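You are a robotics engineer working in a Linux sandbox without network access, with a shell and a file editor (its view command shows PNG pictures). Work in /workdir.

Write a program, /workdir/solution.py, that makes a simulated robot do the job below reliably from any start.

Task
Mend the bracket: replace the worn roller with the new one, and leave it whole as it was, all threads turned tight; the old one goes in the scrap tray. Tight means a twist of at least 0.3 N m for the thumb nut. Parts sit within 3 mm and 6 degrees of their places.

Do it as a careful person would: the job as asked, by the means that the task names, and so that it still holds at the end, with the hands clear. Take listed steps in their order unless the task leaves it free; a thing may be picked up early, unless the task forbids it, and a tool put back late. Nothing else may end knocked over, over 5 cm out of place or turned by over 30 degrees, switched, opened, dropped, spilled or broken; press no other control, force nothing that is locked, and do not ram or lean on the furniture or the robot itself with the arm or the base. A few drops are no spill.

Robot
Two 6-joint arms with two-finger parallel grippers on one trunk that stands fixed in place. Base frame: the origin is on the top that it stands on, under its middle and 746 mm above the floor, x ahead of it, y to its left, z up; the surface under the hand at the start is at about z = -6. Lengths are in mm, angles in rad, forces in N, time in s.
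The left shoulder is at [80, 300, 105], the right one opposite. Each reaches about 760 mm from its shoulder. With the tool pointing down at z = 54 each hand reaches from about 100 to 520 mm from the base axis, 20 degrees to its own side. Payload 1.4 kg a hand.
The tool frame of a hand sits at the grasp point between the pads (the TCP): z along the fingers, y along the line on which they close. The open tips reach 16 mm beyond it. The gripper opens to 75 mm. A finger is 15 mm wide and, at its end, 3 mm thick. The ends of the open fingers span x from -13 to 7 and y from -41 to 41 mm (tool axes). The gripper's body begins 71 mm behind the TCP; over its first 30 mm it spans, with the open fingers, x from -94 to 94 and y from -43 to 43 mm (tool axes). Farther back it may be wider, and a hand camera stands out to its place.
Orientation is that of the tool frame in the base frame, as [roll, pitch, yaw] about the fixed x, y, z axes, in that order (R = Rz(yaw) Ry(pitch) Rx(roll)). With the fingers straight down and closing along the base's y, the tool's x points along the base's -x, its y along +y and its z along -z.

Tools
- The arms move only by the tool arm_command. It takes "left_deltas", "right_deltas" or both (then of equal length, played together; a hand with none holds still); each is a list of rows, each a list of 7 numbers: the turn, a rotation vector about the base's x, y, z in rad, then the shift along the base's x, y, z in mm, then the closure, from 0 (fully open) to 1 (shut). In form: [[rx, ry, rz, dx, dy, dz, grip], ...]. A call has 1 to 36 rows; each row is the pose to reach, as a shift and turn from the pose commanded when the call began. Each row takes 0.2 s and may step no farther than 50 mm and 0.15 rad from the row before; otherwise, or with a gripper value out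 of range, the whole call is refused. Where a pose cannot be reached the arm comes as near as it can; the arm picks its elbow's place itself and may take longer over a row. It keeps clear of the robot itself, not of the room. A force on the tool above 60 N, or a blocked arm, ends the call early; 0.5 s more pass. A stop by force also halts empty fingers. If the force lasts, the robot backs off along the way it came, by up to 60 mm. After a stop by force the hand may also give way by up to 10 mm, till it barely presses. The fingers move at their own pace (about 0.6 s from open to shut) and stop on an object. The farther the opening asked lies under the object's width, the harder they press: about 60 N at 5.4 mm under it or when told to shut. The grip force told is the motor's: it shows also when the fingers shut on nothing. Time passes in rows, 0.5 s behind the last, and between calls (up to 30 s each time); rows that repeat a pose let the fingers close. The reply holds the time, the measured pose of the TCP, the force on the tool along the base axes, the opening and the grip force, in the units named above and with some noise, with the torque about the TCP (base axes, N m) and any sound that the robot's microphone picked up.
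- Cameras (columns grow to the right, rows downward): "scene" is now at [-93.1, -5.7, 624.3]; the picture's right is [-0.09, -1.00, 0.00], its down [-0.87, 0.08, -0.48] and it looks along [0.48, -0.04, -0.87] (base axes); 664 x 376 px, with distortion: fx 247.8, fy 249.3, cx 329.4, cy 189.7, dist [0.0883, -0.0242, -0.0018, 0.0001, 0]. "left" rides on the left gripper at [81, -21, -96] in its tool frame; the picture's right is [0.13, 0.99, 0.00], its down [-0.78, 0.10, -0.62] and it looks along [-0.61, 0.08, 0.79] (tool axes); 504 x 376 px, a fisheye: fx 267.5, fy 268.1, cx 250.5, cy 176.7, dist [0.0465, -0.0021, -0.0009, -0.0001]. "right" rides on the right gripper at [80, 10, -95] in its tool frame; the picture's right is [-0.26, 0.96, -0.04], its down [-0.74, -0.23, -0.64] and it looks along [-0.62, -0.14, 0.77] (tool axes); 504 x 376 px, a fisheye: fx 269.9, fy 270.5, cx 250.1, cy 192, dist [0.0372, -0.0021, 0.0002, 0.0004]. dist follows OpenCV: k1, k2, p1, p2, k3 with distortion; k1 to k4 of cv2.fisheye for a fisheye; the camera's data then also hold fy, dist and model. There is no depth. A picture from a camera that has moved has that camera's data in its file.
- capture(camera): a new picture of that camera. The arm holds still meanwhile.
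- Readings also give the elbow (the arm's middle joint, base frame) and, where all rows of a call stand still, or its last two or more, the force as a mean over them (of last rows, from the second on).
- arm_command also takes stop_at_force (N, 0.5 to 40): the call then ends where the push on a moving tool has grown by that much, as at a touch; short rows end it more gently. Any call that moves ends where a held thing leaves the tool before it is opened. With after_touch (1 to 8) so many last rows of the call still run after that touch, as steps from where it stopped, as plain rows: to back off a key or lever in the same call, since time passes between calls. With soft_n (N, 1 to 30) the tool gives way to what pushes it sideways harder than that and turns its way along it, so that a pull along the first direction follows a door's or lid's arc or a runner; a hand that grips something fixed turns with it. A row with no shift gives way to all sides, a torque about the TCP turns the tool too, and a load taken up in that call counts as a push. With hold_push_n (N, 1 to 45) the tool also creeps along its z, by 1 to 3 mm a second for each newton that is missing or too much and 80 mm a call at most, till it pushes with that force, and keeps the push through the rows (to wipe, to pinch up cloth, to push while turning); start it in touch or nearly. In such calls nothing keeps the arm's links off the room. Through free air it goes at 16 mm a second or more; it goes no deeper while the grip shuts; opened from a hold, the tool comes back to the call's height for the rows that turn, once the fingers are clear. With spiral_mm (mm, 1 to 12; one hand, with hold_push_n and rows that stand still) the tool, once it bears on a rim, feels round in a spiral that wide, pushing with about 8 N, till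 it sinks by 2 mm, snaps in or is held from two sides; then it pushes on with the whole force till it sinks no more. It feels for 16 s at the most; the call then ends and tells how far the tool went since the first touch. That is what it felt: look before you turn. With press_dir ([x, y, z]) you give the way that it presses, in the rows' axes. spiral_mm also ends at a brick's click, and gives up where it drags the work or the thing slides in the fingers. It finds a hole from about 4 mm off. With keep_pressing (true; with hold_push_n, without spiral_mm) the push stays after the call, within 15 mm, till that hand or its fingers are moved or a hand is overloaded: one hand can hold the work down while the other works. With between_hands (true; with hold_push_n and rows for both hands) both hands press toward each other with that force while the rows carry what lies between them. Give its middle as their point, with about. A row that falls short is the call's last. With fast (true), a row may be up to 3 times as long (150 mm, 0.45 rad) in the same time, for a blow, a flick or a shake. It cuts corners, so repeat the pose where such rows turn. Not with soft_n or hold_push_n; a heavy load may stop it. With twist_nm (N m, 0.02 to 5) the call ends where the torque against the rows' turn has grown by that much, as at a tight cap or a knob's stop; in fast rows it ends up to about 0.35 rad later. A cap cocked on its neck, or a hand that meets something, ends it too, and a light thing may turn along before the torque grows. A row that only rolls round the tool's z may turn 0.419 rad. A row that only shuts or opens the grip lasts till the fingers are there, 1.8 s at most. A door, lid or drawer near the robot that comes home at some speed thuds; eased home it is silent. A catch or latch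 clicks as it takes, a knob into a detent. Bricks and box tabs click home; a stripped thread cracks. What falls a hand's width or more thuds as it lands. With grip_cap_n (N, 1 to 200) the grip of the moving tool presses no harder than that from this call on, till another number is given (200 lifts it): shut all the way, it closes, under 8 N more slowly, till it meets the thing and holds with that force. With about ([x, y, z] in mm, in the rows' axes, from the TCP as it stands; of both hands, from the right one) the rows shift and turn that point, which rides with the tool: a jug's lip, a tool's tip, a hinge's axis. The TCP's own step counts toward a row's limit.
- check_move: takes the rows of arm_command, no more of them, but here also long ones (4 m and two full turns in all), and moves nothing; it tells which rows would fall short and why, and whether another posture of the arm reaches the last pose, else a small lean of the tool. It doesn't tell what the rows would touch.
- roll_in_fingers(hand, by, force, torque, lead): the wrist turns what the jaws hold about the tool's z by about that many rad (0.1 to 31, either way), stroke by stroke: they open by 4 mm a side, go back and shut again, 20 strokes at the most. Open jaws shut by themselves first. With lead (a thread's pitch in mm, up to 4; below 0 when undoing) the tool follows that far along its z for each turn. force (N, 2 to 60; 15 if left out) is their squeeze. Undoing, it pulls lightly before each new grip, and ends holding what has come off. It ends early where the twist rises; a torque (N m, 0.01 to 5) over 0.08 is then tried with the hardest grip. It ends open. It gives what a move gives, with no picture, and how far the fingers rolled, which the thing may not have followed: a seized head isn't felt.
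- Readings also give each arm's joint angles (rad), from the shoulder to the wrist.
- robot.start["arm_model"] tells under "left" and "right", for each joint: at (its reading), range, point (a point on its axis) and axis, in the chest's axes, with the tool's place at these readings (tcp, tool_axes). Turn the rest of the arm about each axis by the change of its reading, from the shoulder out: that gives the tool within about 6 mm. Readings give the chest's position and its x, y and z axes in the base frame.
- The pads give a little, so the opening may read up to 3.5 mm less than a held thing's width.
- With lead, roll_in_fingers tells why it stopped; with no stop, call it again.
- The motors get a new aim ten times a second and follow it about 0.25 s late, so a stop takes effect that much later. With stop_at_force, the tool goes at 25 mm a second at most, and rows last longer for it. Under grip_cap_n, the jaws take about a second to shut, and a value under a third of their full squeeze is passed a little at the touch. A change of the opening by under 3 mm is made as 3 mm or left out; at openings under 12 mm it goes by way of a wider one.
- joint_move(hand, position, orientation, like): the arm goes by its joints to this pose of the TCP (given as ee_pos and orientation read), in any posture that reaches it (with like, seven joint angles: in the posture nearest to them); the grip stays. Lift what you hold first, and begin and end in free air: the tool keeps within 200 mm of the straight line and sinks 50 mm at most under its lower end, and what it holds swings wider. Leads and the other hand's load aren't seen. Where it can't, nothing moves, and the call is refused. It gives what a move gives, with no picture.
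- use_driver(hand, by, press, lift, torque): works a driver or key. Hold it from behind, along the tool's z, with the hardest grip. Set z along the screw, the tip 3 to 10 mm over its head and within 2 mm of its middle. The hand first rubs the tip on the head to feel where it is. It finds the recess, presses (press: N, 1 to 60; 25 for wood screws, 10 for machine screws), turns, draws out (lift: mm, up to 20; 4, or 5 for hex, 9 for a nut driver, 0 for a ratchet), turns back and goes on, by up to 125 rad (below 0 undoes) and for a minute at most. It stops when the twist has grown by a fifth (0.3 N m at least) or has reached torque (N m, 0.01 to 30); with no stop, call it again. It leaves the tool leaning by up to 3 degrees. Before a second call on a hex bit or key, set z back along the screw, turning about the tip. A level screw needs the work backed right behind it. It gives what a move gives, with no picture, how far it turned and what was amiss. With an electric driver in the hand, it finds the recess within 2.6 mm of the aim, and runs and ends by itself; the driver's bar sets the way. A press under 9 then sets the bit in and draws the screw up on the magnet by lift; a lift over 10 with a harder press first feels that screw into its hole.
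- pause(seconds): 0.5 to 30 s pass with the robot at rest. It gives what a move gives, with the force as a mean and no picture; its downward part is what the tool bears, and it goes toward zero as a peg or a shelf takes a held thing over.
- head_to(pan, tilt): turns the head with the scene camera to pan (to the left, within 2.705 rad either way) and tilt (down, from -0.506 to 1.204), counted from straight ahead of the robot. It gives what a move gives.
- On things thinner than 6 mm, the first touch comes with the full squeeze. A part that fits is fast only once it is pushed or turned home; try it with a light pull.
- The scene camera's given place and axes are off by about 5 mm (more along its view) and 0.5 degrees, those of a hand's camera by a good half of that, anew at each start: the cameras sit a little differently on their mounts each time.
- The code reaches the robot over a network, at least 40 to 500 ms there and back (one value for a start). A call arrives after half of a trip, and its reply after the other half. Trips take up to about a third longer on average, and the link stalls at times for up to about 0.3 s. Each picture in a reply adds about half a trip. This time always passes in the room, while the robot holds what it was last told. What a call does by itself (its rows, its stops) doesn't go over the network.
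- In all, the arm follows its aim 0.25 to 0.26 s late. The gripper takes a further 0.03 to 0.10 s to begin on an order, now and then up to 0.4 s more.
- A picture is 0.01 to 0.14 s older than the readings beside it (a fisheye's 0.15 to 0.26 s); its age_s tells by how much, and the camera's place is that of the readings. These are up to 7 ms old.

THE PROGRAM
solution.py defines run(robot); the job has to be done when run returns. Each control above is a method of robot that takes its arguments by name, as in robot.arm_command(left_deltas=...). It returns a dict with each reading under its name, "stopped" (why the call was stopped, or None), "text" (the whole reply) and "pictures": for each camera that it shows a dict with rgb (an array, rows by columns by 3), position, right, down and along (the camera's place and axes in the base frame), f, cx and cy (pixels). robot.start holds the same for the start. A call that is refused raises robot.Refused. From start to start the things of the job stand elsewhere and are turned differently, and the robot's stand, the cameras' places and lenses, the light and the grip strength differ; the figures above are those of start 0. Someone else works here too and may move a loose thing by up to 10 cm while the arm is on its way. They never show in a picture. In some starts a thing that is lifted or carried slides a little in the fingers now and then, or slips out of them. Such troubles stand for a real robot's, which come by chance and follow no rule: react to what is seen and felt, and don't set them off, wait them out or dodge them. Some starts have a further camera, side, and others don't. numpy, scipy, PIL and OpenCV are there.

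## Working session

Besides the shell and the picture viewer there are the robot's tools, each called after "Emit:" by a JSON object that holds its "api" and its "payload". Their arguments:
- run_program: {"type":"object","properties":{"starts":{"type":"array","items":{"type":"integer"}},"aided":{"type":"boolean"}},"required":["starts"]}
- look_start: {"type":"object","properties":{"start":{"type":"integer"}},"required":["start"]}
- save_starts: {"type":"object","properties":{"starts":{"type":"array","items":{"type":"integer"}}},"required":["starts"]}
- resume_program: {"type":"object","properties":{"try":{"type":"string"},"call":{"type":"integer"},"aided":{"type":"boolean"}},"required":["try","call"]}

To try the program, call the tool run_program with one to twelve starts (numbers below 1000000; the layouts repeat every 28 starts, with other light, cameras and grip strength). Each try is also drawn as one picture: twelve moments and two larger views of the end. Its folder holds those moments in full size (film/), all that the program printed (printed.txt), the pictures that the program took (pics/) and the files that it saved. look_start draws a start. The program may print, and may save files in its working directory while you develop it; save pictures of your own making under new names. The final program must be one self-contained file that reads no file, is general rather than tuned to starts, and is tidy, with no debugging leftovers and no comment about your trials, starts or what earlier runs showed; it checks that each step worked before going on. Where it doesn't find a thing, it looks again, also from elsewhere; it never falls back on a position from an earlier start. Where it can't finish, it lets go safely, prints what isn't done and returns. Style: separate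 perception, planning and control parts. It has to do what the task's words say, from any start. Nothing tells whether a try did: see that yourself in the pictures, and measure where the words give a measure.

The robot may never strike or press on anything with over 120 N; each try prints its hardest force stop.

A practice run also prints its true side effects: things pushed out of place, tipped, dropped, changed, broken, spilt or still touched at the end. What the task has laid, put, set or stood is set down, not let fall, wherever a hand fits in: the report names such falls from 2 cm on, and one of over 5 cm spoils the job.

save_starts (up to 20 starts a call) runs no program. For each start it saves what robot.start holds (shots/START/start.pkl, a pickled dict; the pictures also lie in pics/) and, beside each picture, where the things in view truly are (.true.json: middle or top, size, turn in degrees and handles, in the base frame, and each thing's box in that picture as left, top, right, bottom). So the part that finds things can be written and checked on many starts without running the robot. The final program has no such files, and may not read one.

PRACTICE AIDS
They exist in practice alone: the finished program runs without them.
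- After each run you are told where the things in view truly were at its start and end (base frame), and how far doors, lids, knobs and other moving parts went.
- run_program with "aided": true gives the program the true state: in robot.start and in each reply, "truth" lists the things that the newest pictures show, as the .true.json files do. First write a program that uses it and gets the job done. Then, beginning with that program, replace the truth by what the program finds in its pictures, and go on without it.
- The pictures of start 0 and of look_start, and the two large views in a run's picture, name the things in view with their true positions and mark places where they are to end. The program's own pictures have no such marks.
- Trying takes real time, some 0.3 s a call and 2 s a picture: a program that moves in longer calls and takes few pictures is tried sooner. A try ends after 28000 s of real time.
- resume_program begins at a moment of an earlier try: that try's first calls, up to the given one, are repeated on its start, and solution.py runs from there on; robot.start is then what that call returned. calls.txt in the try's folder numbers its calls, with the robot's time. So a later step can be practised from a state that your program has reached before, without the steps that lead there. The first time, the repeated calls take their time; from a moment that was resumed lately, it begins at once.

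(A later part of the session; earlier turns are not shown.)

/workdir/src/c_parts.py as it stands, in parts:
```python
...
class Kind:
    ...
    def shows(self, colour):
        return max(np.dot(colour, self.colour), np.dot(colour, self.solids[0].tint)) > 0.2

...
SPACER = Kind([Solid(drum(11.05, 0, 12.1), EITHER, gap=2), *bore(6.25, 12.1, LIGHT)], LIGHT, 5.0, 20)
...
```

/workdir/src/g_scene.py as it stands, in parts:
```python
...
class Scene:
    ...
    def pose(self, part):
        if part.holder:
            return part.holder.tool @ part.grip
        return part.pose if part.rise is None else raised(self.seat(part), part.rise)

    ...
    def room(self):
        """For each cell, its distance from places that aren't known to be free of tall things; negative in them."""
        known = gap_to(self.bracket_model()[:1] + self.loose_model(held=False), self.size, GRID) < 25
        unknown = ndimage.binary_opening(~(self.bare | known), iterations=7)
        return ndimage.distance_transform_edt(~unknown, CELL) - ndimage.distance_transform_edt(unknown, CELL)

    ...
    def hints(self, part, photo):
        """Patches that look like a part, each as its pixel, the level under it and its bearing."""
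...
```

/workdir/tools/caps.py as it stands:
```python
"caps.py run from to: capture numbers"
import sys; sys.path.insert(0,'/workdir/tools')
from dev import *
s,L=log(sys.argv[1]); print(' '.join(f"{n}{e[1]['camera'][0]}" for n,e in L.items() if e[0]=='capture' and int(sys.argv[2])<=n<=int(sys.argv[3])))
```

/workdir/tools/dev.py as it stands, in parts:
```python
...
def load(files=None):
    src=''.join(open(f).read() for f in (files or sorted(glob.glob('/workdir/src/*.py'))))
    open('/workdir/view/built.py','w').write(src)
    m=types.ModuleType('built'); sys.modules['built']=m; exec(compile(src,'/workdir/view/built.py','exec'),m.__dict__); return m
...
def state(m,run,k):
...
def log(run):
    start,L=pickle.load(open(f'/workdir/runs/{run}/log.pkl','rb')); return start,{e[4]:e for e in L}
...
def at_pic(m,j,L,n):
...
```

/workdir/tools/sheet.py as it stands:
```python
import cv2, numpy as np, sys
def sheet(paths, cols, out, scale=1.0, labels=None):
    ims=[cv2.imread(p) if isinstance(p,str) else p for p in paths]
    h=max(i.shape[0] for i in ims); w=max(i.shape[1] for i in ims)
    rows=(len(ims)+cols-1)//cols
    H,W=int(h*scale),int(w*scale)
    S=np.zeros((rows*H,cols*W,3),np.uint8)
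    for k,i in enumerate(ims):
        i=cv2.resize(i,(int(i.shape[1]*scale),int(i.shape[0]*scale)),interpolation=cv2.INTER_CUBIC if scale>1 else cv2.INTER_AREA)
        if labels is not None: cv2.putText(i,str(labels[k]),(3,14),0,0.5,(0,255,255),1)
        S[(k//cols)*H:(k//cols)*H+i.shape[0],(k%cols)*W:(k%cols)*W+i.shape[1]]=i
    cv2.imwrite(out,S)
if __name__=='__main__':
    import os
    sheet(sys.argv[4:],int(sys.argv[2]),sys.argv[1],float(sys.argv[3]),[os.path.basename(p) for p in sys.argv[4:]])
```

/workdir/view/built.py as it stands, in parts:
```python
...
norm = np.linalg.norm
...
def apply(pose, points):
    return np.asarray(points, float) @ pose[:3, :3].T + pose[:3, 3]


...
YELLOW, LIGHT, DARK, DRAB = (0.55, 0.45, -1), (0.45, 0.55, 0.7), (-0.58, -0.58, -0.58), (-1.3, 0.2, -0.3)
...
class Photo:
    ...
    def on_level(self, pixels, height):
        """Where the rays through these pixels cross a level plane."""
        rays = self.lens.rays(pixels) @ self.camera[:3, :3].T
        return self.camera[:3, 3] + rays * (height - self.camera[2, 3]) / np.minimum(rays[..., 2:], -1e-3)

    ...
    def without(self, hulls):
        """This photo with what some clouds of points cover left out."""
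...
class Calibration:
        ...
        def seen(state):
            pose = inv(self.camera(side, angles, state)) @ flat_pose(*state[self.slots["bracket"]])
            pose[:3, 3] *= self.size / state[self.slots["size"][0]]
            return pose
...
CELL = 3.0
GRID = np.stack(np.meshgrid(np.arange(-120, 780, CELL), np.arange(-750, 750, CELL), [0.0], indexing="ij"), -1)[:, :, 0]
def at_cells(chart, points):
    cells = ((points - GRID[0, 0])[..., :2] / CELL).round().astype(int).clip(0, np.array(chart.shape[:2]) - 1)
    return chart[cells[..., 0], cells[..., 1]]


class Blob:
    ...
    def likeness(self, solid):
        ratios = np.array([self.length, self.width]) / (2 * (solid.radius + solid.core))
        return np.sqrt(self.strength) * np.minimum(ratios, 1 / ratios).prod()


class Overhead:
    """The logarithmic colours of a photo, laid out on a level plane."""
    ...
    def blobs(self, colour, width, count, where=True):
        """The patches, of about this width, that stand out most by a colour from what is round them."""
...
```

```bash
cd /workdir && python tools/caps.py 027_start211 313 385; cat tools/show.py; python tools/show.py 027_start211 317f 320f 323f 338f 348f 376f
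```

```text
318r 321r 324r 325s 328r 331r 334r 338r 344r 348r 351r 355r 359r 363r 366r 367s 370r 373r 376r 379r 382r 385r
"show.py run n[:k][f] ... : picture n with the k-th match's points; f = full frame"
import sys; sys.path.insert(0,'/workdir/tools')
from dev import *
m=load(); ims=[]; labels=[]
for a in sys.argv[1:]:
    if '_start' in a: start,L=log(a); V=pickle.load(open(f'/workdir/runs/{a}/views.pkl','rb')); continue
    full=a.endswith('f'); n,_,k=a.rstrip('f').partition(':'); n=int(n); vs=[v for v in V if v['n']==n]
    if not vs: ims.append(draw(m.Photo(pic(L,n),np.eye(4)),z=1,rot=L[n][1]['camera'] in('left','right'))); labels.append(a); continue
    v=vs[int(k or 0)]; ph=m.Photo(pic(L,n),v['camera']); rot=ph.lens.fisheye
    if full or not len(v['pts']): ims.append(draw(ph,v['pts'],z=1,rot=rot)); labels.append(a); continue
    ph.rgb=255*(ph.rgb/255)**0.7
    u=ph.pixels(v['pts']); c=(u.min(0)+u.max(0))/2; z=float(np.clip(min(420/(np.ptp(u[:,0])+1),310/(np.ptp(u[:,1])+1)),1,6))
    for pts in (None,v['pts']):
        im=draw(ph,pts,z=z,rot=False); im=cv2.getRectSubPix(im,(504,376),tuple(map(float,c*z)))
        ims.append(cv2.rotate(im,cv2.ROTATE_180) if rot else im); labels.append(a)
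sheet(ims,2 if len(ims)<=4 else 4,'/workdir/view/a.png',1.0 if len(ims)<=4 else 0.7,labels)Traceback (most recent call last):
  File "/workdir/tools/show.py", line 8, in <module>
    if not vs: ims.append(draw(m.Photo(pic(L,n),np.eye(4)),z=1,rot=L[n][1]['camera'] in('left','right'))); labels.append(a); continue
                                       ~~~^^^^^
  File "/workdir/tools/dev.py", line 31, in pic
    p=dict(list(L[n][2]['pictures'].values())[0]); p['rgb']=cv2.imdecode(p['rgb'],1); return p
           ~~~~~~~~~~~~~~~~~~~~~~~~~~~~~~~~~~^^^
IndexError: list index out of range
```

```bash
cd /workdir && python tools/show.py 027_start211 318f 321f 324f 325f 338f 344f 376f 571f
```

```text
(no output)
```

View /workdir/view/a.png

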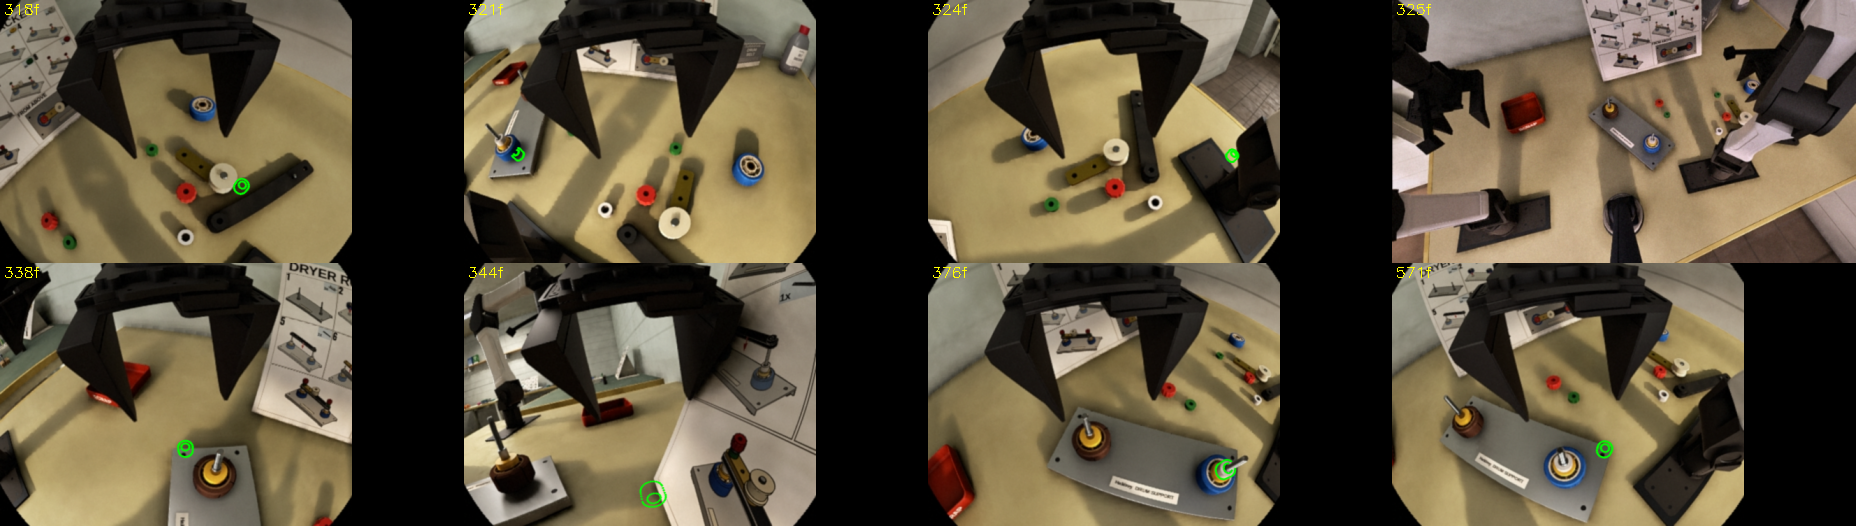

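```bash
cd /workdir && cat src/f_overhead.py src/c_parts.py; cat tools/t_disc.py tools/t_fit.py
```

```text
# ======================================================================================
# Perception: the table seen from above
# ======================================================================================

CELL = 3.0
GRID = np.stack(np.meshgrid(np.arange(-120, 780, CELL), np.arange(-750, 750, CELL), [0.0], indexing="ij"), -1)[:, :, 0]


def at_cells(chart, points):
    cells = ((points - GRID[0, 0])[..., :2] / CELL).round().astype(int).clip(0, np.array(chart.shape[:2]) - 1)
    return chart[cells[..., 0], cells[..., 1]]


class Blob:
    """A patch of one colour: how strong it is, its middle, its long side's bearing and its extent."""

    def __init__(self, strength, points):
        middle, extent, degrees = cv2.minAreaRect(points[:, :2].astype(np.float32))
        self.strength, self.middle = strength, np.r_[middle, 0.0]
        self.yaw = np.radians(degrees + 90 * (extent[1] > extent[0]))
        self.width, self.length = np.sort(extent) + CELL

    def likeness(self, solid):
        ratios = np.array([self.length, self.width]) / (2 * (solid.radius + solid.core))
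        return np.sqrt(self.strength) * np.minimum(ratios, 1 / ratios).prod()


class Overhead:
    """The logarithmic colours of a photo, laid out on a level plane."""

    def __init__(self, photo, level):
        points = GRID + UP * level
        sight = points - photo.camera[:3, 3]
        self.seen = photo.shows(points) & (-sight[..., 2] > 0.36 * norm(sight, axis=-1))
        self.seen &= sight @ photo.camera[:3, 2] > 0.56 * norm(sight, axis=-1)
        rgb = cv2.remap(photo.rgb, photo.pixels(points).astype(np.float32), None, cv2.INTER_LINEAR)
        self.colours = np.log(rgb + 12)

    def smooth(self, chart, width):
        seen = self.seen.astype(np.float32)
        total, weight = (cv2.GaussianBlur(image, (0, 0), width / CELL) for image in (chart * seen, seen))
        return total / (weight + 1e-6)

    def plain(self, sample, steepest):
        """The cells that form one even surface with most of the sample cells, shadows of a soft slope aside."""
        sample = sample & self.seen
        if sample.sum() < 100:
            return np.zeros_like(self.seen)
        change = self.colours - np.median(self.colours[sample], axis=0)
        change = np.array([self.smooth(change[..., k], 2.5) for k in range(3)])
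        light = change.mean(0)
        slope = norm(np.gradient(change, CELL, axis=(1, 2)), axis=0).max(0)
        even = self.seen & (norm(change - light, axis=0) < 0.16) & (np.abs(light) < 0.8) & (slope < steepest)
        labels = ndimage.label(ndimage.binary_opening(even, iterations=2))[0]
        return (labels > 0) & (np.bincount(labels[sample], minlength=labels.max() + 1) > 0.06 * sample.sum())[labels]

    def blobs(self, colour, width, count, where=True):
        """The patches, of about this width, that stand out most by a colour from what is round them."""
        seen, signal = self.seen & where, self.colours @ np.float32(colour)
        signal = np.where(self.seen, self.smooth(signal, 2), self.smooth(signal, 2 * width))
        around = cv2.medianBlur((128 + 24 * (signal - np.median(signal[self.seen]))).clip(0, 255).astype(np.uint8),
                                2 * int(2 * width / CELL) + 1)
        signal = ndimage.grey_closing(signal - np.median(signal[self.seen]), 5) - (around - 127.5) / 24
        merit, found = self.smooth(np.maximum(signal, 0) * seen, width / 4) * seen, []
        while len(found) < count and merit.max() > 0.12:
            peak = np.unravel_index(merit.argmax(), merit.shape)
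            distance = norm(GRID - GRID[peak], axis=-1)
            strong = (signal > 0.55 * merit[peak]) | (distance < width / 3)
            labels = ndimage.label(seen & strong & (distance < 260))[0]
            patch = labels == labels[peak]
            found.append(Blob(merit[peak], GRID[patch]))
            merit[ndimage.binary_dilation(patch, iterations=3) | (distance < width)] = 0
        return found


def bracket_guesses(photo):
    """Poses of the bracket that pairs of nut-like patches suggest."""
    nuts = [blob for blob in Overhead(photo, 106).blobs(NUT.colour, NUT.width, 8) if blob.length < 70]
    return [flat_pose(*(a.middle + b.middle)[:2] / 2, bearing(b.middle - a.middle))
            for a in nuts for b in nuts if abs(norm(b.middle - a.middle) - 1.92 * POST_X) < 25]


def find_tray(photo):
    """The pose of the scrap tray, if the photo shows all of it."""
    for blob in Overhead(photo, TRAY_HEIGHT / 2).blobs(RED, 80, 3):
        if 95 < blob.width < 160 and 115 < blob.length < 185 and blob.strength > 0.3:
            return flat_pose(*blob.middle[:2], blob.yaw)
    return None


# Rolls and pitches at which a part may come to rest other than level and upright.
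PROPPED, ON_SIDE, ON_OTHER_SIDE, UPSIDE_DOWN = (0, 0), (np.pi / 2, 0), (-np.pi / 2, 0), (np.pi, 0)


def bore(radius, height, tint, x=0.0):
    return [hole(radius, end, tint, (x, 0)) for end in (0, height)]


class Kind:
    """A sort of part: its solids from its underside up, where the fingertips go and how hard they squeeze.

    It is looked for by the colour of one solid, its cue. Its falls are the ways in which it may lie
    after one. A soft part may be squashed by no more than its give.
    """

    def __init__(self, solids, colour, grip_height, squeeze, grip_x=0.0, holes=(0.0,),
                 cue=0, falls=(PROPPED, ON_SIDE), give=np.inf):
        body = solids[0]
        self.solids, self.colour, self.squeeze = solids, colour, squeeze
        self.holes, self.cue, self.falls, self.give = holes, solids[cue], falls, give
        self.grip_point = np.array([grip_x, 0.0, grip_height])
        self.is_round, self.is_vivid = not body.core.any(), colour in (RED, GREEN, BLUE, YELLOW)
        self.middle, self.width, self.body_top = body.middle, body.width, body.profile[-1, 1]
        rims = [solid.outline(1000 * UP)[0] for solid in solids]
        self.body_hull, self.hull = rims[0], np.vstack(rims)
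        self.height = self.hull[:, 2].max()
        self.mounted = [body.tinted(colour) if cue == 0 else body]  # how it looks on the bracket, its holes filled
        self.mounted += [solid for solid in solids[1:] if solid.radius > 7 or solid.at[0] not in holes]

    def shows(self, colour):
        return max(np.dot(colour, self.colour), np.dot(colour, self.solids[0].tint)) > 0.2

    def span(self, grasp):
        """Its size between the fingers of a tool at this pose in its frame."""
        return self.width if abs(grasp[2, 1]) < 0.7 else self.body_top

    def pinched(self, grasp, size):
        """A tool's pose in the part's frame once the fingers have squared and centred it."""
        across, point = grasp[:3, 1], np.r_[self.grip_point[:2], self.middle[2]] * size
        axis = across * ([1, 1, 0] if self.is_round else np.abs(across) == np.abs(across).max())
        axis /= norm(axis)
        grasp = turned(grasp, np.cross(across, axis) / np.sinc(np.arccos(min(across @ axis, 1)) / np.pi), point)
        grasp = pose_of(axis * (axis @ (point - grasp[:3, 3]))) @ grasp
        return flat_pose(0, 0, np.pi / 2 - bearing(axis)) @ grasp if self.is_round else grasp

    def resting(self, pose, size, level=0.0):
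        """The pose, raised or lowered till the part touches a level."""
        return raised(pose, level - apply(pose, self.hull * size)[:, 2].min())


# The bracket's frame lies on the table under the middle of the plate; the idler sits on the post at -x.
POST_X, PIN_X, PULLEY_X = 95.0, -58.0, -15.9
PLATE_TOP, SHANK_TOP, PIN_TOP, POST_TOP = 15.45, 67.2, 86.3, 109.0
THREAD_PITCH, THREAD_LENGTH = 1.25, 6.3

POSTS = [Solid(drum(*section), None, (x, 0)) for x in (-POST_X, POST_X)
         for section in ((11, PLATE_TOP, 24), (6, 24, SHANK_TOP), (4, SHANK_TOP, POST_TOP))]
PLATE = [Solid([(0, PLATE_TOP)], EITHER, core=(149.9, 59.9)),
         Solid([(0, PLATE_TOP)], EITHER, (0, -41.9), core=(50.2, 8.2)),
         Solid(drum(1, 0, PLATE_TOP - 0.5), None, core=(149, 59), gap=50),
         *(hole(3.4, PLATE_TOP, LIGHT, (x, y)) for x in (-138.4, 138.4) for y in (-42, 42)), *POSTS]

ROLLER = Kind([Solid(drum(27.75, 0, 24.2, 2), BLUE), *bore(21.2, 24.2, BLUE)], BLUE, 14.0, 25)
WORN_ROLLER = Kind([Solid(drum(27.75, 0, 24.2, 2), EITHER), *bore(21.2, 24.2, DARK)], DRAB, 14.0, 25)
RING = Kind([Solid(drum(14.65, 0, 8.1), YELLOW, gap=2), *bore(6.3, 8.1, LIGHT)], YELLOW, 3.0, 40)
SPACER = Kind([Solid(drum(11.05, 0, 12.1), EITHER, gap=2), *bore(6.25, 12.1, LIGHT)], LIGHT, 5.0, 20)
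BUSH = Kind([Solid(drum(11.45, 0, 8.8), DARK_GREEN, gap=2), *bore(4.4, 8.8, LIGHT)], GREEN, 3.5, 15, give=3.5)
NUT = Kind([Solid(drum(14.55, 5.8, 20, 1), RED, gap=2), hole(3.9, 0, LIGHT), hole(3.9, 20, RED),
            Solid(drum(9.3, 0, 5.8), EITHER)], RED, 9.5, 20, falls=(PROPPED, ON_SIDE, UPSIDE_DOWN))
BRACE = Kind([Solid(drum(11.2, 0, 10), DARK, core=(100.7, 3.5)), Solid(drum(12, 10, 18.1), None, (POST_X, 0)),
              *bore(4.5, 10, LIGHT, -POST_X), *bore(4.5, 18.1, LIGHT, POST_X),
              Solid([(2.8, 17)], LIGHT, (PIN_X, 0), gap=1.2)], DARK, 2.5, 50, holes=(-POST_X, POST_X),
             falls=(PROPPED, ON_SIDE, ON_OTHER_SIDE, UPSIDE_DOWN))
IDLER = Kind([Solid(drum(7.3, 0, 8), YELLOW, (-57.5, 0), core=(44.5, 5.55)), *bore(3.55, 8, YELLOW, PIN_X),
              *bore(4.5, 8, YELLOW, -POST_X), Solid(drum(21, 8.9, 31.4), EITHER, (PULLEY_X, 0)),
              Solid(drum(6.05, 31.4, 32.6), DARK, (PULLEY_X, 0), gap=2)], LIGHT, 3.3, 50, -70.0, (-POST_X, PIN_X),
             cue=-2, falls=(PROPPED, (0.9, -0.1), (-0.9, -0.1), (np.pi / 2, -0.1), (-np.pi / 2, -0.1), (np.pi, -0.3)))

TRAY_FLOOR, TRAY_HEIGHT = 4.0, 27.0
TRAY = [Solid(drum(2, 0, TRAY_FLOOR - 0.5), None, core=(66, 56), gap=50)]
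TRAY += [Solid(drum(3, 0, TRAY_HEIGHT), None, at, core, gap=50) for side in (1, -1)
         for at, core in (((0, 55 * side), (65, 0)), ((65 * side, 0), (0, 55)))]

# What sits on a post from the bottom up, each with the height of its underside.
SEATS = {ROLLER: 23.8, WORN_ROLLER: 23.8, RING: 48.4, SPACER: 56.5, BRACE: 69.0, IDLER: 79.0, BUSH: 87.1, NUT: 96.0}


"t_disc.py run:n:name[:step] ... hints and best fit"
import sys,os,time,re; sys.path.insert(0,'/workdir/tools')
from dev import *
m=load(); from built import *
ims=[];cache={}
for a in sys.argv[1:]:
    run,n,name,*k=a.split(':'); n=int(n)
    if run not in cache: cache[run]=log(run)
    s,L=cache[run]; j=state(m,run,int(k[0]) if k else 8); sc=j.scene; w=sc.parts[WORN_ROLLER,j.post]
    if not k: w.rise=None
    ph=at_pic(m,j,L,n); part=[p for p in sc.parts.values() if name.rstrip('AB') in p.name and (p.post==(95 if name[-1]=='B' else -95) if name[-1] in 'AB' else not p.seated)][0]; was=part.pose; part.pose=part.rise=None
    H=list(sc.hints(part,ph)); res=[]
    for h in H[:4]: res.append([round(float(max(f[0] for fall in falls for f in sc.fits(part,ph,h,fall))),2) for falls in ([None],part.kind.falls)])
    ok=sc.spot(part,ph); pose=part.pose; print(a,len(H),res,None if pose is None else pose[:3,3],None if was is None else was[:3,3])
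    im=draw(ph,None if pose is None else ph.edges([(part.kind.solids,pose)],sc.size)[0],z=1,rot=False)
    for k,h in enumerate(H): cv2.circle(im,tuple(int(x) for x in h[0]),4+2*k,(0,0,255),1)
    if was is not None: cv2.circle(im,tuple(int(x) for x in ph.pixels(was[:3,3])),22,(255,0,0),1)
    ims.append(cv2.rotate(im,cv2.ROTATE_180))
sheet(ims,3,'/workdir/view/a.png',1.0,sys.argv[1:])
"t_fit.py run:n:name[A|B]:step ... zoomed best fit at the hints"
import sys,os,time,re; sys.path.insert(0,'/workdir/tools')
from dev import *
m=load(); from built import *
ims=[];cache={};labels=[]
if os.path.exists('/workdir/view/a.png'): os.remove('/workdir/view/a.png')
for a in sys.argv[1:]:
    run,n,name,k=a.split(':'); n=int(n); run=run if '_' in run else os.environ.get('B','023')+'_start'+run
    if run not in cache: cache[run]=log(run)
    s,L=cache[run]; j=state(m,run,int(k)); sc=j.scene
    ph=at_pic(m,j,L,n); part=[p for p in sc.parts.values() if name.rstrip('AB') in p.name and (p.post==95)==(name[-1]=='B')][0]; part.pose=part.rise=None
    t=time.time(); H=list(sc.hints(part,ph)); F=[(q,p,fall,i) for i,h in enumerate(H[:4]) for fall in (None,*part.kind.falls) for q,p in sc.fits(part,ph,h,fall)]
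    ok=sc.spot(part,ph)
    if not F: print(a,'no hints'); continue
    q,pose,fall,i=max(F,key=score_of); pose=part.pose if ok else pose
    print(a,len(H),'hint',i,[round(float(max(f[0] for f in F if f[2]==fl and f[3]==i)),2) for fl in (None,*part.kind.falls)],ok,pose[:3,3],pose[:3,2],round(time.time()-t,1))
    pts=ph.edges([(part.kind.solids,pose)],sc.size)[0]
    if not len(pts): continue
    u=ph.pixels(pts); c=(u.min(0)+u.max(0))/2; z=float(np.clip(210/(np.ptp(u,axis=0).max()+1),0.7,8)); ph.rgb=255*(ph.rgb/255)**0.7
    ims.append(cv2.rotate(cv2.getRectSubPix(draw(ph,pts,z=z,rot=False),(280,280),tuple(map(float,c*z))),cv2.ROTATE_180)); labels.append(a)
sheet(ims,5,'/workdir/view/a.png',1.0,labels)
```

```bash
cd /workdir && cat src/d_photo.py src/b_shapes.py
```

```text
# ======================================================================================
# Perception: pictures
# ======================================================================================

class Lens:
    """Maps between points in a camera's frame and its pixels."""

    def __init__(self, picture):
        self.focal = np.array([picture["f"], picture.get("fy", picture["f"])], float)
        self.centre = np.array([picture["cx"], picture["cy"]], float)
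        self.fisheye = picture.get("model") == "fisheye"
        self.k = np.r_[picture.get("dist", []), np.zeros(5)][:5]

    def _bend(self, angle):
        return 1 + angle ** 2 * np.polyval(self.k[3::-1], angle ** 2)

    def project(self, points):
        if self.fisheye:
            off = np.hypot(points[..., 0], points[..., 1]) + 1e-9
            angle = np.arctan2(off, points[..., 2])
            flat = points[..., :2] * (angle * self._bend(np.minimum(angle, 1.3)) / off)[..., None]
        else:
            k1, k2, p1, p2, k3 = self.k
            x, y = np.moveaxis(points[..., :2] / np.maximum(points[..., 2:], 1.0), -1, 0)
            r2 = np.minimum(x * x + y * y, 2.6)
            gain = 1 + r2 * (k1 + r2 * (k2 + r2 * k3)) + 2 * (p1 * y + p2 * x).clip(-0.1, 0.1)
            flat = np.stack([x * gain + p2 * r2, y * gain + p1 * r2], -1)
        return flat * self.focal + self.centre

    def rays(self, pixels):
        flat = (np.asarray(pixels, float) - self.centre) / self.focal
        if self.fisheye:
            angle = off = norm(flat, axis=-1, keepdims=True) + 1e-9
            for _ in range(8):
                angle = off / self._bend(angle)
            return np.concatenate([flat * np.sin(angle) / off, np.cos(angle)], -1)
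        rays = np.concatenate([flat, np.ones_like(flat[..., :1])], -1)
        for _ in range(12):
            rays[..., :2] -= 0.8 * (self.project(rays) - pixels) / self.focal
        return rays / norm(rays, axis=-1, keepdims=True)


def stated_pose(picture):
    pose = pose_of(picture["position"])
    axes = np.array([picture["right"], picture["down"], picture["along"]]).T
    pose[:3, :3] = Rotation.from_matrix(axes).as_matrix()
    return pose


class Match:
    """How a model lies on a picture: its offset from the guess, how firmly, and how well."""

    def __init__(self, offset, information, pull, fitting):
        self.offset, self.information, self.pull = offset, information, pull
        self.count = len(fitting)
        self.quality = fitting.sum() / max(self.count, 12)


class Photo:
    """A picture and the pose of its camera."""

    def __init__(self, picture, camera):
        self.lens, self.camera = Lens(picture), camera
        self.rgb = cv2.GaussianBlur(np.asarray(picture["rgb"], np.float32), (0, 0), 0.5)
        self.blocked = np.ones(self.rgb.shape[:2], np.uint8)
        self.blocked[5:-5, 5:-5] = 0

    def pixels(self, points):
        return self.lens.project(apply(inv(self.camera), points))

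    def on_level(self, pixels, height):
        """Where the rays through these pixels cross a level plane."""
        rays = self.lens.rays(pixels) @ self.camera[:3, :3].T
        return self.camera[:3, 3] + rays * (height - self.camera[2, 3]) / np.minimum(rays[..., 2:], -1e-3)

    def block(self, corners, margin=4):
        """Leaves out what a convex piece of the robot covers."""
        share = np.linspace(0, 1, 5)[:, None, None, None]
        points = (corners[:, None] * share + corners[None] * (1 - share)).reshape(-1, 3)
        hull = cv2.convexHull(self.pixels(points).clip(-3000, 3000).round().astype(np.int32))
        cv2.fillConvexPoly(self.blocked, hull, 1)
        cv2.polylines(self.blocked, [hull], True, 1, 2 * margin)

    def without(self, hulls):
        """This photo with what some clouds of points cover left out."""
        photo = copy.copy(self)
        photo.blocked = self.blocked.copy()
        for hull in hulls:
            if self.shows(hull).any():
                photo.block(hull[::len(hull) // 30 + 1], 2)
        return photo

    def block_balls(self, centres, radii):
        local = apply(inv(self.camera), centres)
        depths = norm(local, axis=1) if self.lens.fisheye else local[:, 2]
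        for point, radius, depth in zip(local, radii, depths):
            if point[2] > 0.3 * norm(point):
                centre = tuple(int(c) for c in self.lens.project(point))
                cv2.circle(self.blocked, centre, int(self.lens.focal[0] * radius / depth) + 1, 1, -1)

    @staticmethod
    def pick(image, pixels):
        column, row = np.moveaxis(pixels.round().astype(int), -1, 0)
        return image[row.clip(0, image.shape[0] - 1), column.clip(0, image.shape[1] - 1)]

    def shows(self, points):
        return self.pick(self.blocked, self.pixels(points)) == 0

    def tones(self, points, colour):
        """How much of a colour the picture has at each point."""
        return np.log(self.pick(self.rgb, self.pixels(points)) + 12) @ colour

    def unhidden(self, points, model, size, owners=None, margin=0.8):
        """Which of the points neither the robot nor a solid of the model hides."""
        clear, number = self.shows(points), 0
        for solids, pose in model:
            back = inv(pose)
            eye = apply(back, self.camera[:3, 3]) / size
            local = apply(back, points) / size
            for solid in solids:
                asked = clear if owners is None else clear & (owners != number)
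                if not solid.is_mark:
                    clear[np.flatnonzero(asked)[solid.hides(eye, local[asked], margin)]] = False
                number += 1
        return clear

    def edges(self, model, size, others=()):
        """The model's visible edge points, with their outward normals in the picture and tints."""
        columns = []
        for solids, pose in model:
            eye = apply(inv(pose), self.camera[:3, 3]) / size
            for solid in solids:
                points, tangents, outward, seen = solid.outline(eye)
                seen = seen & (solid.tint is not None)
                tint = EITHER if solid.tint is None else solid.tint
                columns.append((apply(pose, points[seen] * size), tangents[seen] @ pose[:3, :3].T,
                                outward[seen] @ pose[:3, :3].T, np.tile(tint, (seen.sum(), 1)),
                                np.full(seen.sum(), len(columns))))
        points, tangents, outward, tints, owners = (np.concatenate(c) for c in zip(*columns))
        keep = self.unhidden(points, list(model) + list(others), size, owners)
        points, pixels = points[keep], self.pixels(points[keep])
        normals = self.normals(points, tangents[keep])
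        sense = (normals * (self.pixels(points + 0.1 * outward[keep]) - pixels)).sum(1)
        return points, normals * np.sign(sense)[:, None], tints[keep]

    def normals(self, points, tangents):
        way = self.pixels(points + 0.1 * tangents) - self.pixels(points)
        return way[:, ::-1] * [1, -1] / (norm(way, axis=1, keepdims=True) + 1e-12)

    @staticmethod
    def contrast(change, tints):
        return np.where(tints.any(-1), (change * tints).sum(-1), norm(change, axis=-1))

    def snap(self, pixels, normals, tints, reach):
        """The likeliest edge along each normal, and a weight from 0 to 1 for it."""
        steps = np.arange(-reach - 1.5, reach + 1.6, 0.5)
        profile = 0
        for side in (-1, 0, 1):
            line = (pixels + side * normals[:, ::-1] * [1, -1])[:, None] + normals[:, None] * steps[:, None]
            profile = profile + cv2.remap(self.rgb, line.astype(np.float32), None, cv2.INTER_CUBIC,
                                          borderMode=cv2.BORDER_REPLICATE) / 3
        response = self.contrast((profile[:, :-4] - profile[:, 4:]) / 2, tints[:, None])
        before, peak, after, steps = response[:, :-2], response[:, 1:-1], response[:, 2:], steps[3:-3]
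        merit = np.sqrt(np.abs(peak)) * np.exp(-(steps / reach) ** 2)
        merit *= (peak >= before) & (peak > after) & (peak > 3.5)
        best = np.arange(len(pixels)), merit.argmax(1)
        found = merit[best] > 0
        between = 0.25 * (before - after)[best] / np.minimum((before - 2 * peak + after)[best], -1e-6)
        shift = (steps[best[1]] + between) * found
        return pixels + normals * shift[:, None], np.minimum(peak[best] / 12, 1) * found

    def slopes(self, points, frame):
        """How the points' pixels move with the six small motions of the frame."""
        return jacobian(lambda six: self.pixels(apply(frame @ nudge(six) @ inv(frame), points)), np.zeros(6))

    def guesses(self, edges_at, frame, doubt, count):
        """A few offsets within the doubt at which the edges lie on the picture's gradients."""
        rows, columns = np.gradient(cv2.GaussianBlur(self.rgb, (0, 0), 2.0), axis=(0, 1))
        gradient = np.stack([columns, rows], -1) * (self.blocked == 0)[..., None, None]
        points, normals, tints = edges_at(np.eye(4))
        random = np.random.default_rng(0)
        some = random.permutation(len(points))[:160]
        local, normals, tints = apply(inv(frame), points[some]), normals[some], tints[some]
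        root = np.linalg.cholesky(doubt)
        best = np.zeros((1, 6))
        for width, many in ((1.2, 3000), (0.3, 1200), (0.1, 800)):
            offsets = np.vstack([best, best[np.arange(many) % len(best)]
                                 + random.normal(0, width, (many, 6)) @ root.T])
            turned = Rotation.from_rotvec(offsets[:, 3:]).as_matrix() @ local.T
            pixels = self.pixels(apply(frame, turned.transpose(0, 2, 1) + offsets[:, None, :3]))
            change = -(self.pick(gradient, pixels) * normals[:, None].astype(np.float32)).sum(-1)
            order = np.argsort(-self.contrast(change, tints).clip(-3, 8).sum(1))[:20]
            best, pixels = offsets[order], pixels[order]
        kept = [0]
        for k in range(1, len(best)):
            if min(np.abs(pixels[k] - pixels[j]).mean() for j in kept) > 2:
                kept.append(k)
        return list(best[kept[:count]])

    def refine(self, edges_at, frame, doubt, offset, reaches):
        prior = inv(doubt)
        for reach in reaches:
            moved = frame @ nudge(offset)
            points, normals, tints = edges_at(moved @ inv(frame))
            if len(points) < 6:
                return Match(offset, np.zeros((6, 6)), np.zeros(6), np.zeros(len(points)))
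            pixels = self.pixels(points)
            found, trust = self.snap(pixels, normals, tints, reach)
            slopes = (self.slopes(points, moved) * normals[..., None]).sum(1)
            wanted = ((found - pixels) * normals).sum(1) + slopes @ offset
            variance = 0.15 + 0.001 * len(points)  # neighbouring edge points share their errors
            for width in (0.6, 0.4, 0.3, 0.3, 0.3):
                miss = wanted - slopes @ offset
                weighted = slopes.T * trust / (1 + (miss / (width * reach)) ** 2) ** 1.5 / variance
                offset = np.linalg.solve(weighted @ slopes + prior, weighted @ wanted)
        return Match(offset, weighted @ slopes, weighted @ wanted, np.sqrt(trust) * (np.abs(miss) < 1.0))

    def match_edges(self, edges_at, frame, doubt, good):
        """Fits edges whose frame is uncertain by the covariance doubt; searches if the fit is not good."""
        best = self.refine(edges_at, frame, doubt, np.zeros(6), (5, 3, 2, 2))
        if best.quality < good and len(edges_at(np.eye(4))[0]) >= 6:
            for offset in self.guesses(edges_at, frame, doubt, 3):
                other = self.refine(edges_at, frame, doubt, offset, (6, 4, 3, 2, 2))
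                best = max(best, other, key=lambda match: match.quality)
        return best

    def match(self, model, size, doubt, others=(), good=1.0):
        """Fits a model, moved as one piece about the frame of its first member."""
        def edges_at(motion):
            return self.edges([(solids, motion @ pose) for solids, pose in model], size, others)
        return self.match_edges(edges_at, model[0][1], doubt, good)


# ======================================================================================
# Perception: the hand in its own camera
# ======================================================================================

TIP = 16.0
FULL_OPENING = 75.0
# Cross sections of a finger in the tool frame: rear and front x, inner and outer y from its pad, z.
FINGER = np.array([(-7.0, 6.06, -0.09, 2.76, 15.95), (-30.1, 5.93, 1.11, 7.6, -10.77),
                   (-59.7, 6.13, 2.65, 21.65, -45.0), (-76.0, 6.2, 3.0, 29.0, -62.0), (-80.0, 6.2, 3.0, 29.0, -75.0)])
PALM = np.array([(x, y, z) for x in (-90, 8) for y in (-70, 70) for z in (-68, -130)], float)


def hand_pieces(opening):
    """The corners of convex pieces that cover the gripper, in the tool frame."""
    def piece(cuts, side):
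        return np.array([(x, side * (opening / 2 + y), cut[4]) for cut in cuts for x in cut[:2] for y in cut[2:4]])
    return [PALM] + [piece(cuts, side) for cuts in (FINGER[:2], FINGER[1:]) for side in (1, -1)]


def finger_outline(opening):
    """Points and tangents on the outline that the open fingers show to their camera."""
    points, tangents = [], []
    for side in (1, -1):
        def corner(cut, x, y):
            return np.array([FINGER[cut, x], side * (opening / 2 + FINGER[cut, y]), FINGER[cut, 4]])
        rear = corner(0, 0, 2)
        chain = [rear + 0.8 * (corner(2, 0, 2) - rear), rear, corner(0, 1, 2), corner(0, 1, 3),
                 corner(1, 1, 3), corner(2, 1, 3)]
        for start, end, count in zip(chain, chain[1:], (24, 4, 1, 12, 20)):
            points += [start + (end - start) * (k + 1) / (count + 1) for k in range(count)]
            tangents += [side * (end - start) / norm(end - start)] * count
    return np.array(points), np.array(tangents)


def find_mount(picture, stated, opening):
    """The camera's true pose in the tool frame, from the fingers' outline, and the fit's quality."""
    photo = Photo(picture, stated)
    points, tangents = finger_outline(opening)

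    def edges_at(motion):
        moved = apply(motion, points)
        return moved, photo.normals(moved, tangents @ motion[:3, :3].T), np.tile(DARK, (len(points), 1))
    match = photo.match_edges(edges_at, stated, spread(2.5, 2.5, 4, 0.004, 0.004, 0.004), 1.1)
    return stated @ inv(nudge(match.offset)), match.quality


# ======================================================================================
# Perception: the shapes of the things, at their nominal size
# ======================================================================================

# The way in which the colour changes from just outside an outline to just inside it.
RED, GREEN, DARK_GREEN, BLUE = (1, -0.6, -0.4), (-0.7, 1, -0.3), (-0.95, 0.75, -0.35), (-0.8, -0.2, 1)
YELLOW, LIGHT, DARK, DRAB = (0.55, 0.45, -1), (0.45, 0.55, 0.7), (-0.58, -0.58, -0.58), (-1.3, 0.2, -0.3)
EITHER = (0, 0, 0)


class Solid:
    """An upright profile of (radius, height) pairs, swept round a point or a core rectangle.

    With a single pair it is a flat mark, which at height 0 is on the underside. Without a tint it
    only hides what lies behind it.
    """

    def __init__(self, profile, tint, at=(0, 0), core=(0, 0), gap=3.0):
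        self.profile, self.tint = np.array(profile, float), tint
        self.at, self.core = np.array(at, float), np.array(core, float)
        self.is_mark = len(profile) == 1
        self.radius, self.middle = self.profile[:, 0].max(), np.r_[self.at, self.profile[:, 1].mean()]
        self.width = 2 * (self.radius + self.core[1])
        steps = max(3, round(self.radius * np.pi / 2 / gap)) if self.radius > 0 else 0
        angles = (np.arange(4 * steps) + 0.5) * np.pi / 2 / max(steps, 1)
        normals = [(np.cos(a), np.sin(a)) for a in angles]
        corners = [np.sign(n) for n in normals]
        for axis, order in ((0, 1), (1, -1)):
            count = round(self.core[axis] / gap * 1.2)
            for side in (1, -1):
                corners += [((2 * k + 1) / count - 1, side)[::order] for k in range(count)]
                normals += [(0, side)[::order]] * count
        self.corners = np.array(corners)
        self.normals = np.c_[normals, np.zeros(len(normals))]

    def outline(self, eye):
        """Edge points with their tangents and outward ways, and which of them the eye sees."""
        out = self.normals
        foot = np.c_[self.corners * self.core + self.at, np.zeros(len(out))]
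        rise = np.diff(self.profile, axis=0)
        faces = np.vstack([[0, -1], rise[:, ::-1] * [1, -1] / norm(rise, axis=1)[:, None], [0, 1]])
        pieces = []
        for (radius, height), below, above in zip(self.profile, faces, faces[1:]):
            points = foot + radius * out + height * UP
            sight = np.c_[((eye - points) * out).sum(1), eye[2] - points[:, 2]]
            seen = (sight[:, 1] > 0) == (height > 0) if self.is_mark else (sight @ below) * (sight @ above) < 0
            slant = (1, 0) if self.is_mark else below + above
            pieces.append((points, np.cross(UP, out), slant[0] * out + slant[1] * UP, seen))
        if not self.core.any():
            toward = eye[:2] - self.at
            for (radius, height), (wider, higher) in zip(self.profile, rise):
                cosine = (radius + wider * (eye[2] - height) / higher) / max(norm(toward), 1e-6)
                share = np.array([[0.2], [0.5], [0.8]])
                for side in (1, -1):
                    way = along(bearing(toward) + side * np.arccos(np.clip(cosine, -1, 1)))
                    slope = way * wider + UP * higher
                    points = np.r_[self.at, height] + way * radius + share * slope
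                    pieces.append((points, np.tile(slope / higher, (3, 1)), np.tile(way, (3, 1)),
                                   np.full(3, abs(cosine) < 0.9 and higher > 4)))
        return [np.concatenate(column) for column in zip(*pieces)]

    def hides(self, eye, points, margin):
        """Which of the points lie behind this solid."""
        sight = eye - points
        climb = np.where(np.abs(sight[:, 2]) < 1e-6, 1e-6, sight[:, 2])
        ends = np.sort(np.clip((self.profile[[0, -1], 1:] - points[:, 2]) / climb, 0.003, 1), axis=0)
        shares = ends[0] + np.linspace(0, 1, 9)[:, None] * (ends[1] - ends[0])
        off = points[:, :2] + shares[..., None] * sight[:, :2] - self.at
        distance = norm(np.maximum(np.abs(off) - self.core, 0), axis=2).min(0)
        return (distance < self.radius + margin) & (ends[1] > ends[0])

    def distance(self, points):
        aside = norm(np.maximum(np.abs(points[..., :2] - self.at) - self.core, 0), axis=-1) - self.radius
        above = np.maximum(points[..., 2] - self.profile[-1, 1], self.profile[0, 1] - points[..., 2])
        return np.hypot(np.maximum(aside, 0), np.maximum(above, 0))

    def tinted(self, tint):
        twin = copy.copy(self)
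        twin.tint = None if self.tint is None else tint
        return twin


def gap_to(model, size, points):
    """How far each point is from the nearest solid of a model, a list of (solids, world pose) pairs."""
    gap = np.full(points.shape[:-1], 1000.0)
    for solids, pose in model:
        local = apply(inv(pose), points) / size
        for solid in solids:
            if not solid.is_mark:
                gap = np.minimum(gap, solid.distance(local) * size)
    return gap


def drum(radius, low, high, bevel=0.0):
    if not bevel:
        return [(radius, low), (radius, high)]
    return [(radius - bevel, low), (radius, low + bevel), (radius, high - bevel), (radius - bevel, high)]


def hole(radius, height, tint, at=(0, 0)):
    return Solid([(radius, height)], -np.array(tint), at, gap=1.8)
```

```bash
cd /workdir && cat > /tmp/t1.py <<'E'
import sys; sys.path.insert(0,'/workdir/tools')
from dev import *
m=load(); from built import *
run='027_start211'; s,L=log(run); j=state(m,run,6); sc=j.scene
part=sc.parts[SPACER,-95]; part.pose=part.rise=None
P=np.array([184,-358,6.])
ims=[]
for n in (318,321,324):
    ph=at_pic(m,j,L,n); H=list(sc.hints(part,ph)); room=sc.room()
    print(n,'room at',at_cells(room,P),[ (ph.on_level(h[0],h[1]+6).round()) for h in H])
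    print('  room at leaflet corner',at_cells(room,np.array([491,-24,0.])))
    im=np.dstack([sc.bare*200,(room>0)*120,(room>0)*0]).astype(np.uint8); c=((P-GRID[0,0])[:2]/CELL).astype(int); cv2.circle(im,(int(c[1]),int(c[0])),4,(0,0,255),1)
    c=((np.array([491,-24,0.])-GRID[0,0])[:2]/CELL).astype(int); cv2.circle(im,(int(c[1]),int(c[0])),4,(0,255,255),1)
    ims.append(im[::-1,::-1].copy())
sheet(ims,3,'/workdir/view/a.png',1.0,['a','b','c'])
E
python /tmp/t1.py
```

```text
318 room at 24.0 [array([ 515., -340.,    6.]), array([ 183., -496.,    6.]), array([ 505., -246.,    6.]), array([ 192., -440.,    6.]), array([ 204., -434.,    6.]), array([ 494., -169.,    6.])]
  room at leaflet corner 8.48528137423857
321 room at 24.0 [array([ 519., -340.,    6.]), array([ 122., -131.,   19.]), array([ 182., -154.,   21.]), array([ 133., -267.,    6.]), array([ 201., -433.,    6.]), array([ 759., -588.,    6.]), array([ 260., -187.,    6.]), array([236., -58.,  21.]), array([ 186., -490.,    6.]), array([ 134., -385.,    6.]), array([ 256., -258.,    6.])]
  room at leaflet corner 8.48528137423857
324 room at 24.0 [array([   3., -350.,    6.]), array([-113., -297.,    6.]), array([ 190., -440.,    6.]), array([ -77., -401.,    6.]), array([ 179., -500.,    6.]), array([   4., -261.,    6.])]
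  room at leaflet corner 8.48528137423857
```

View /workdir/view/a.png

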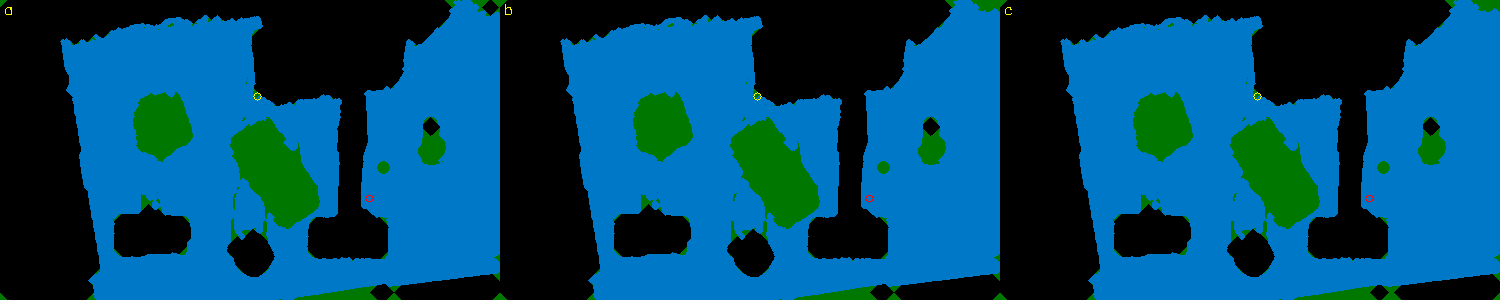

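```bash
cd /workdir && cat > /tmp/t1.py <<'E'
import sys; sys.path.insert(0,'/workdir/tools')
from dev import *
m=load(); from built import *
run='027_start211'; s,L=log(run); j=state(m,run,6); sc=j.scene
part=sc.parts[SPACER,-95]; part.pose=part.rise=None
P=np.array([184,-358,6.])
ims=[]
for n in (318,321,324):
    ph=at_pic(m,j,L,n); kind=SPACER
    alike = [apply(sc.pose(o), o.kind.hull * sc.size) for o in sc.parts.values() if o is not part and o.kind.shows(kind.colour) and sc.pose(o) is not None]
    p2=ph.without(alike); ov=Overhead(p2,6)
    print(n,'shows',ph.shows(P),p2.shows(P),at_cells(ov.seen,P))
    for b in ov.blobs(LIGHT,22.1,30,sc.room()>-22):
        if norm(b.middle-P)<40: print(b.middle,b.strength,b.width,b.length,b.likeness(kind.cue))
    c=((P-GRID[0,0])[:2]/CELL).astype(int); im=((np.exp(ov.colours)-12)*ov.seen[...,None]).clip(0,255).astype(np.uint8)[c[0]-40:c[0]+40,c[1]-40:c[1]+40,::-1]
    ims.append(cv2.resize(im[::-1,::-1],None,fx=5,fy=5,interpolation=cv2.INTER_NEAREST))
sheet(ims,3,'/workdir/view/a.png',1.0,['a','b','c'])
E
python /tmp/t1.py
```

```text
318 shows True True True
[ 172.14 -371.52    0.  ] 0.6895069652819088 72.0 165.0 0.034137949811602945
[ 175.76 -376.2     0.  ] 0.36696979824583537 89.3899917602539 206.15457153320312 0.016055278443259227
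[ 168.39 -386.17    0.  ] 0.19585514504194557 106.25971221923828 288.5173034667969 0.007050364004448168
321 shows True True True
[ 186.  -379.5    0. ] 0.6036838896233038 90.0 129.0 0.03268564960360917
[ 193.86 -358.9     0.  ] 0.3551889937258691 87.09778594970703 161.00189208984375 0.020757555229796543
324 shows True True True
[ 163.13 -373.56    0.  ] 0.4275235274668671 101.55950164794922 221.33018493652344 0.01420703169172397
[ 205.86 -369.67    0.  ] 0.19928185993668832 121.55928802490234 320.0638427734375 0.00560394247272776
```

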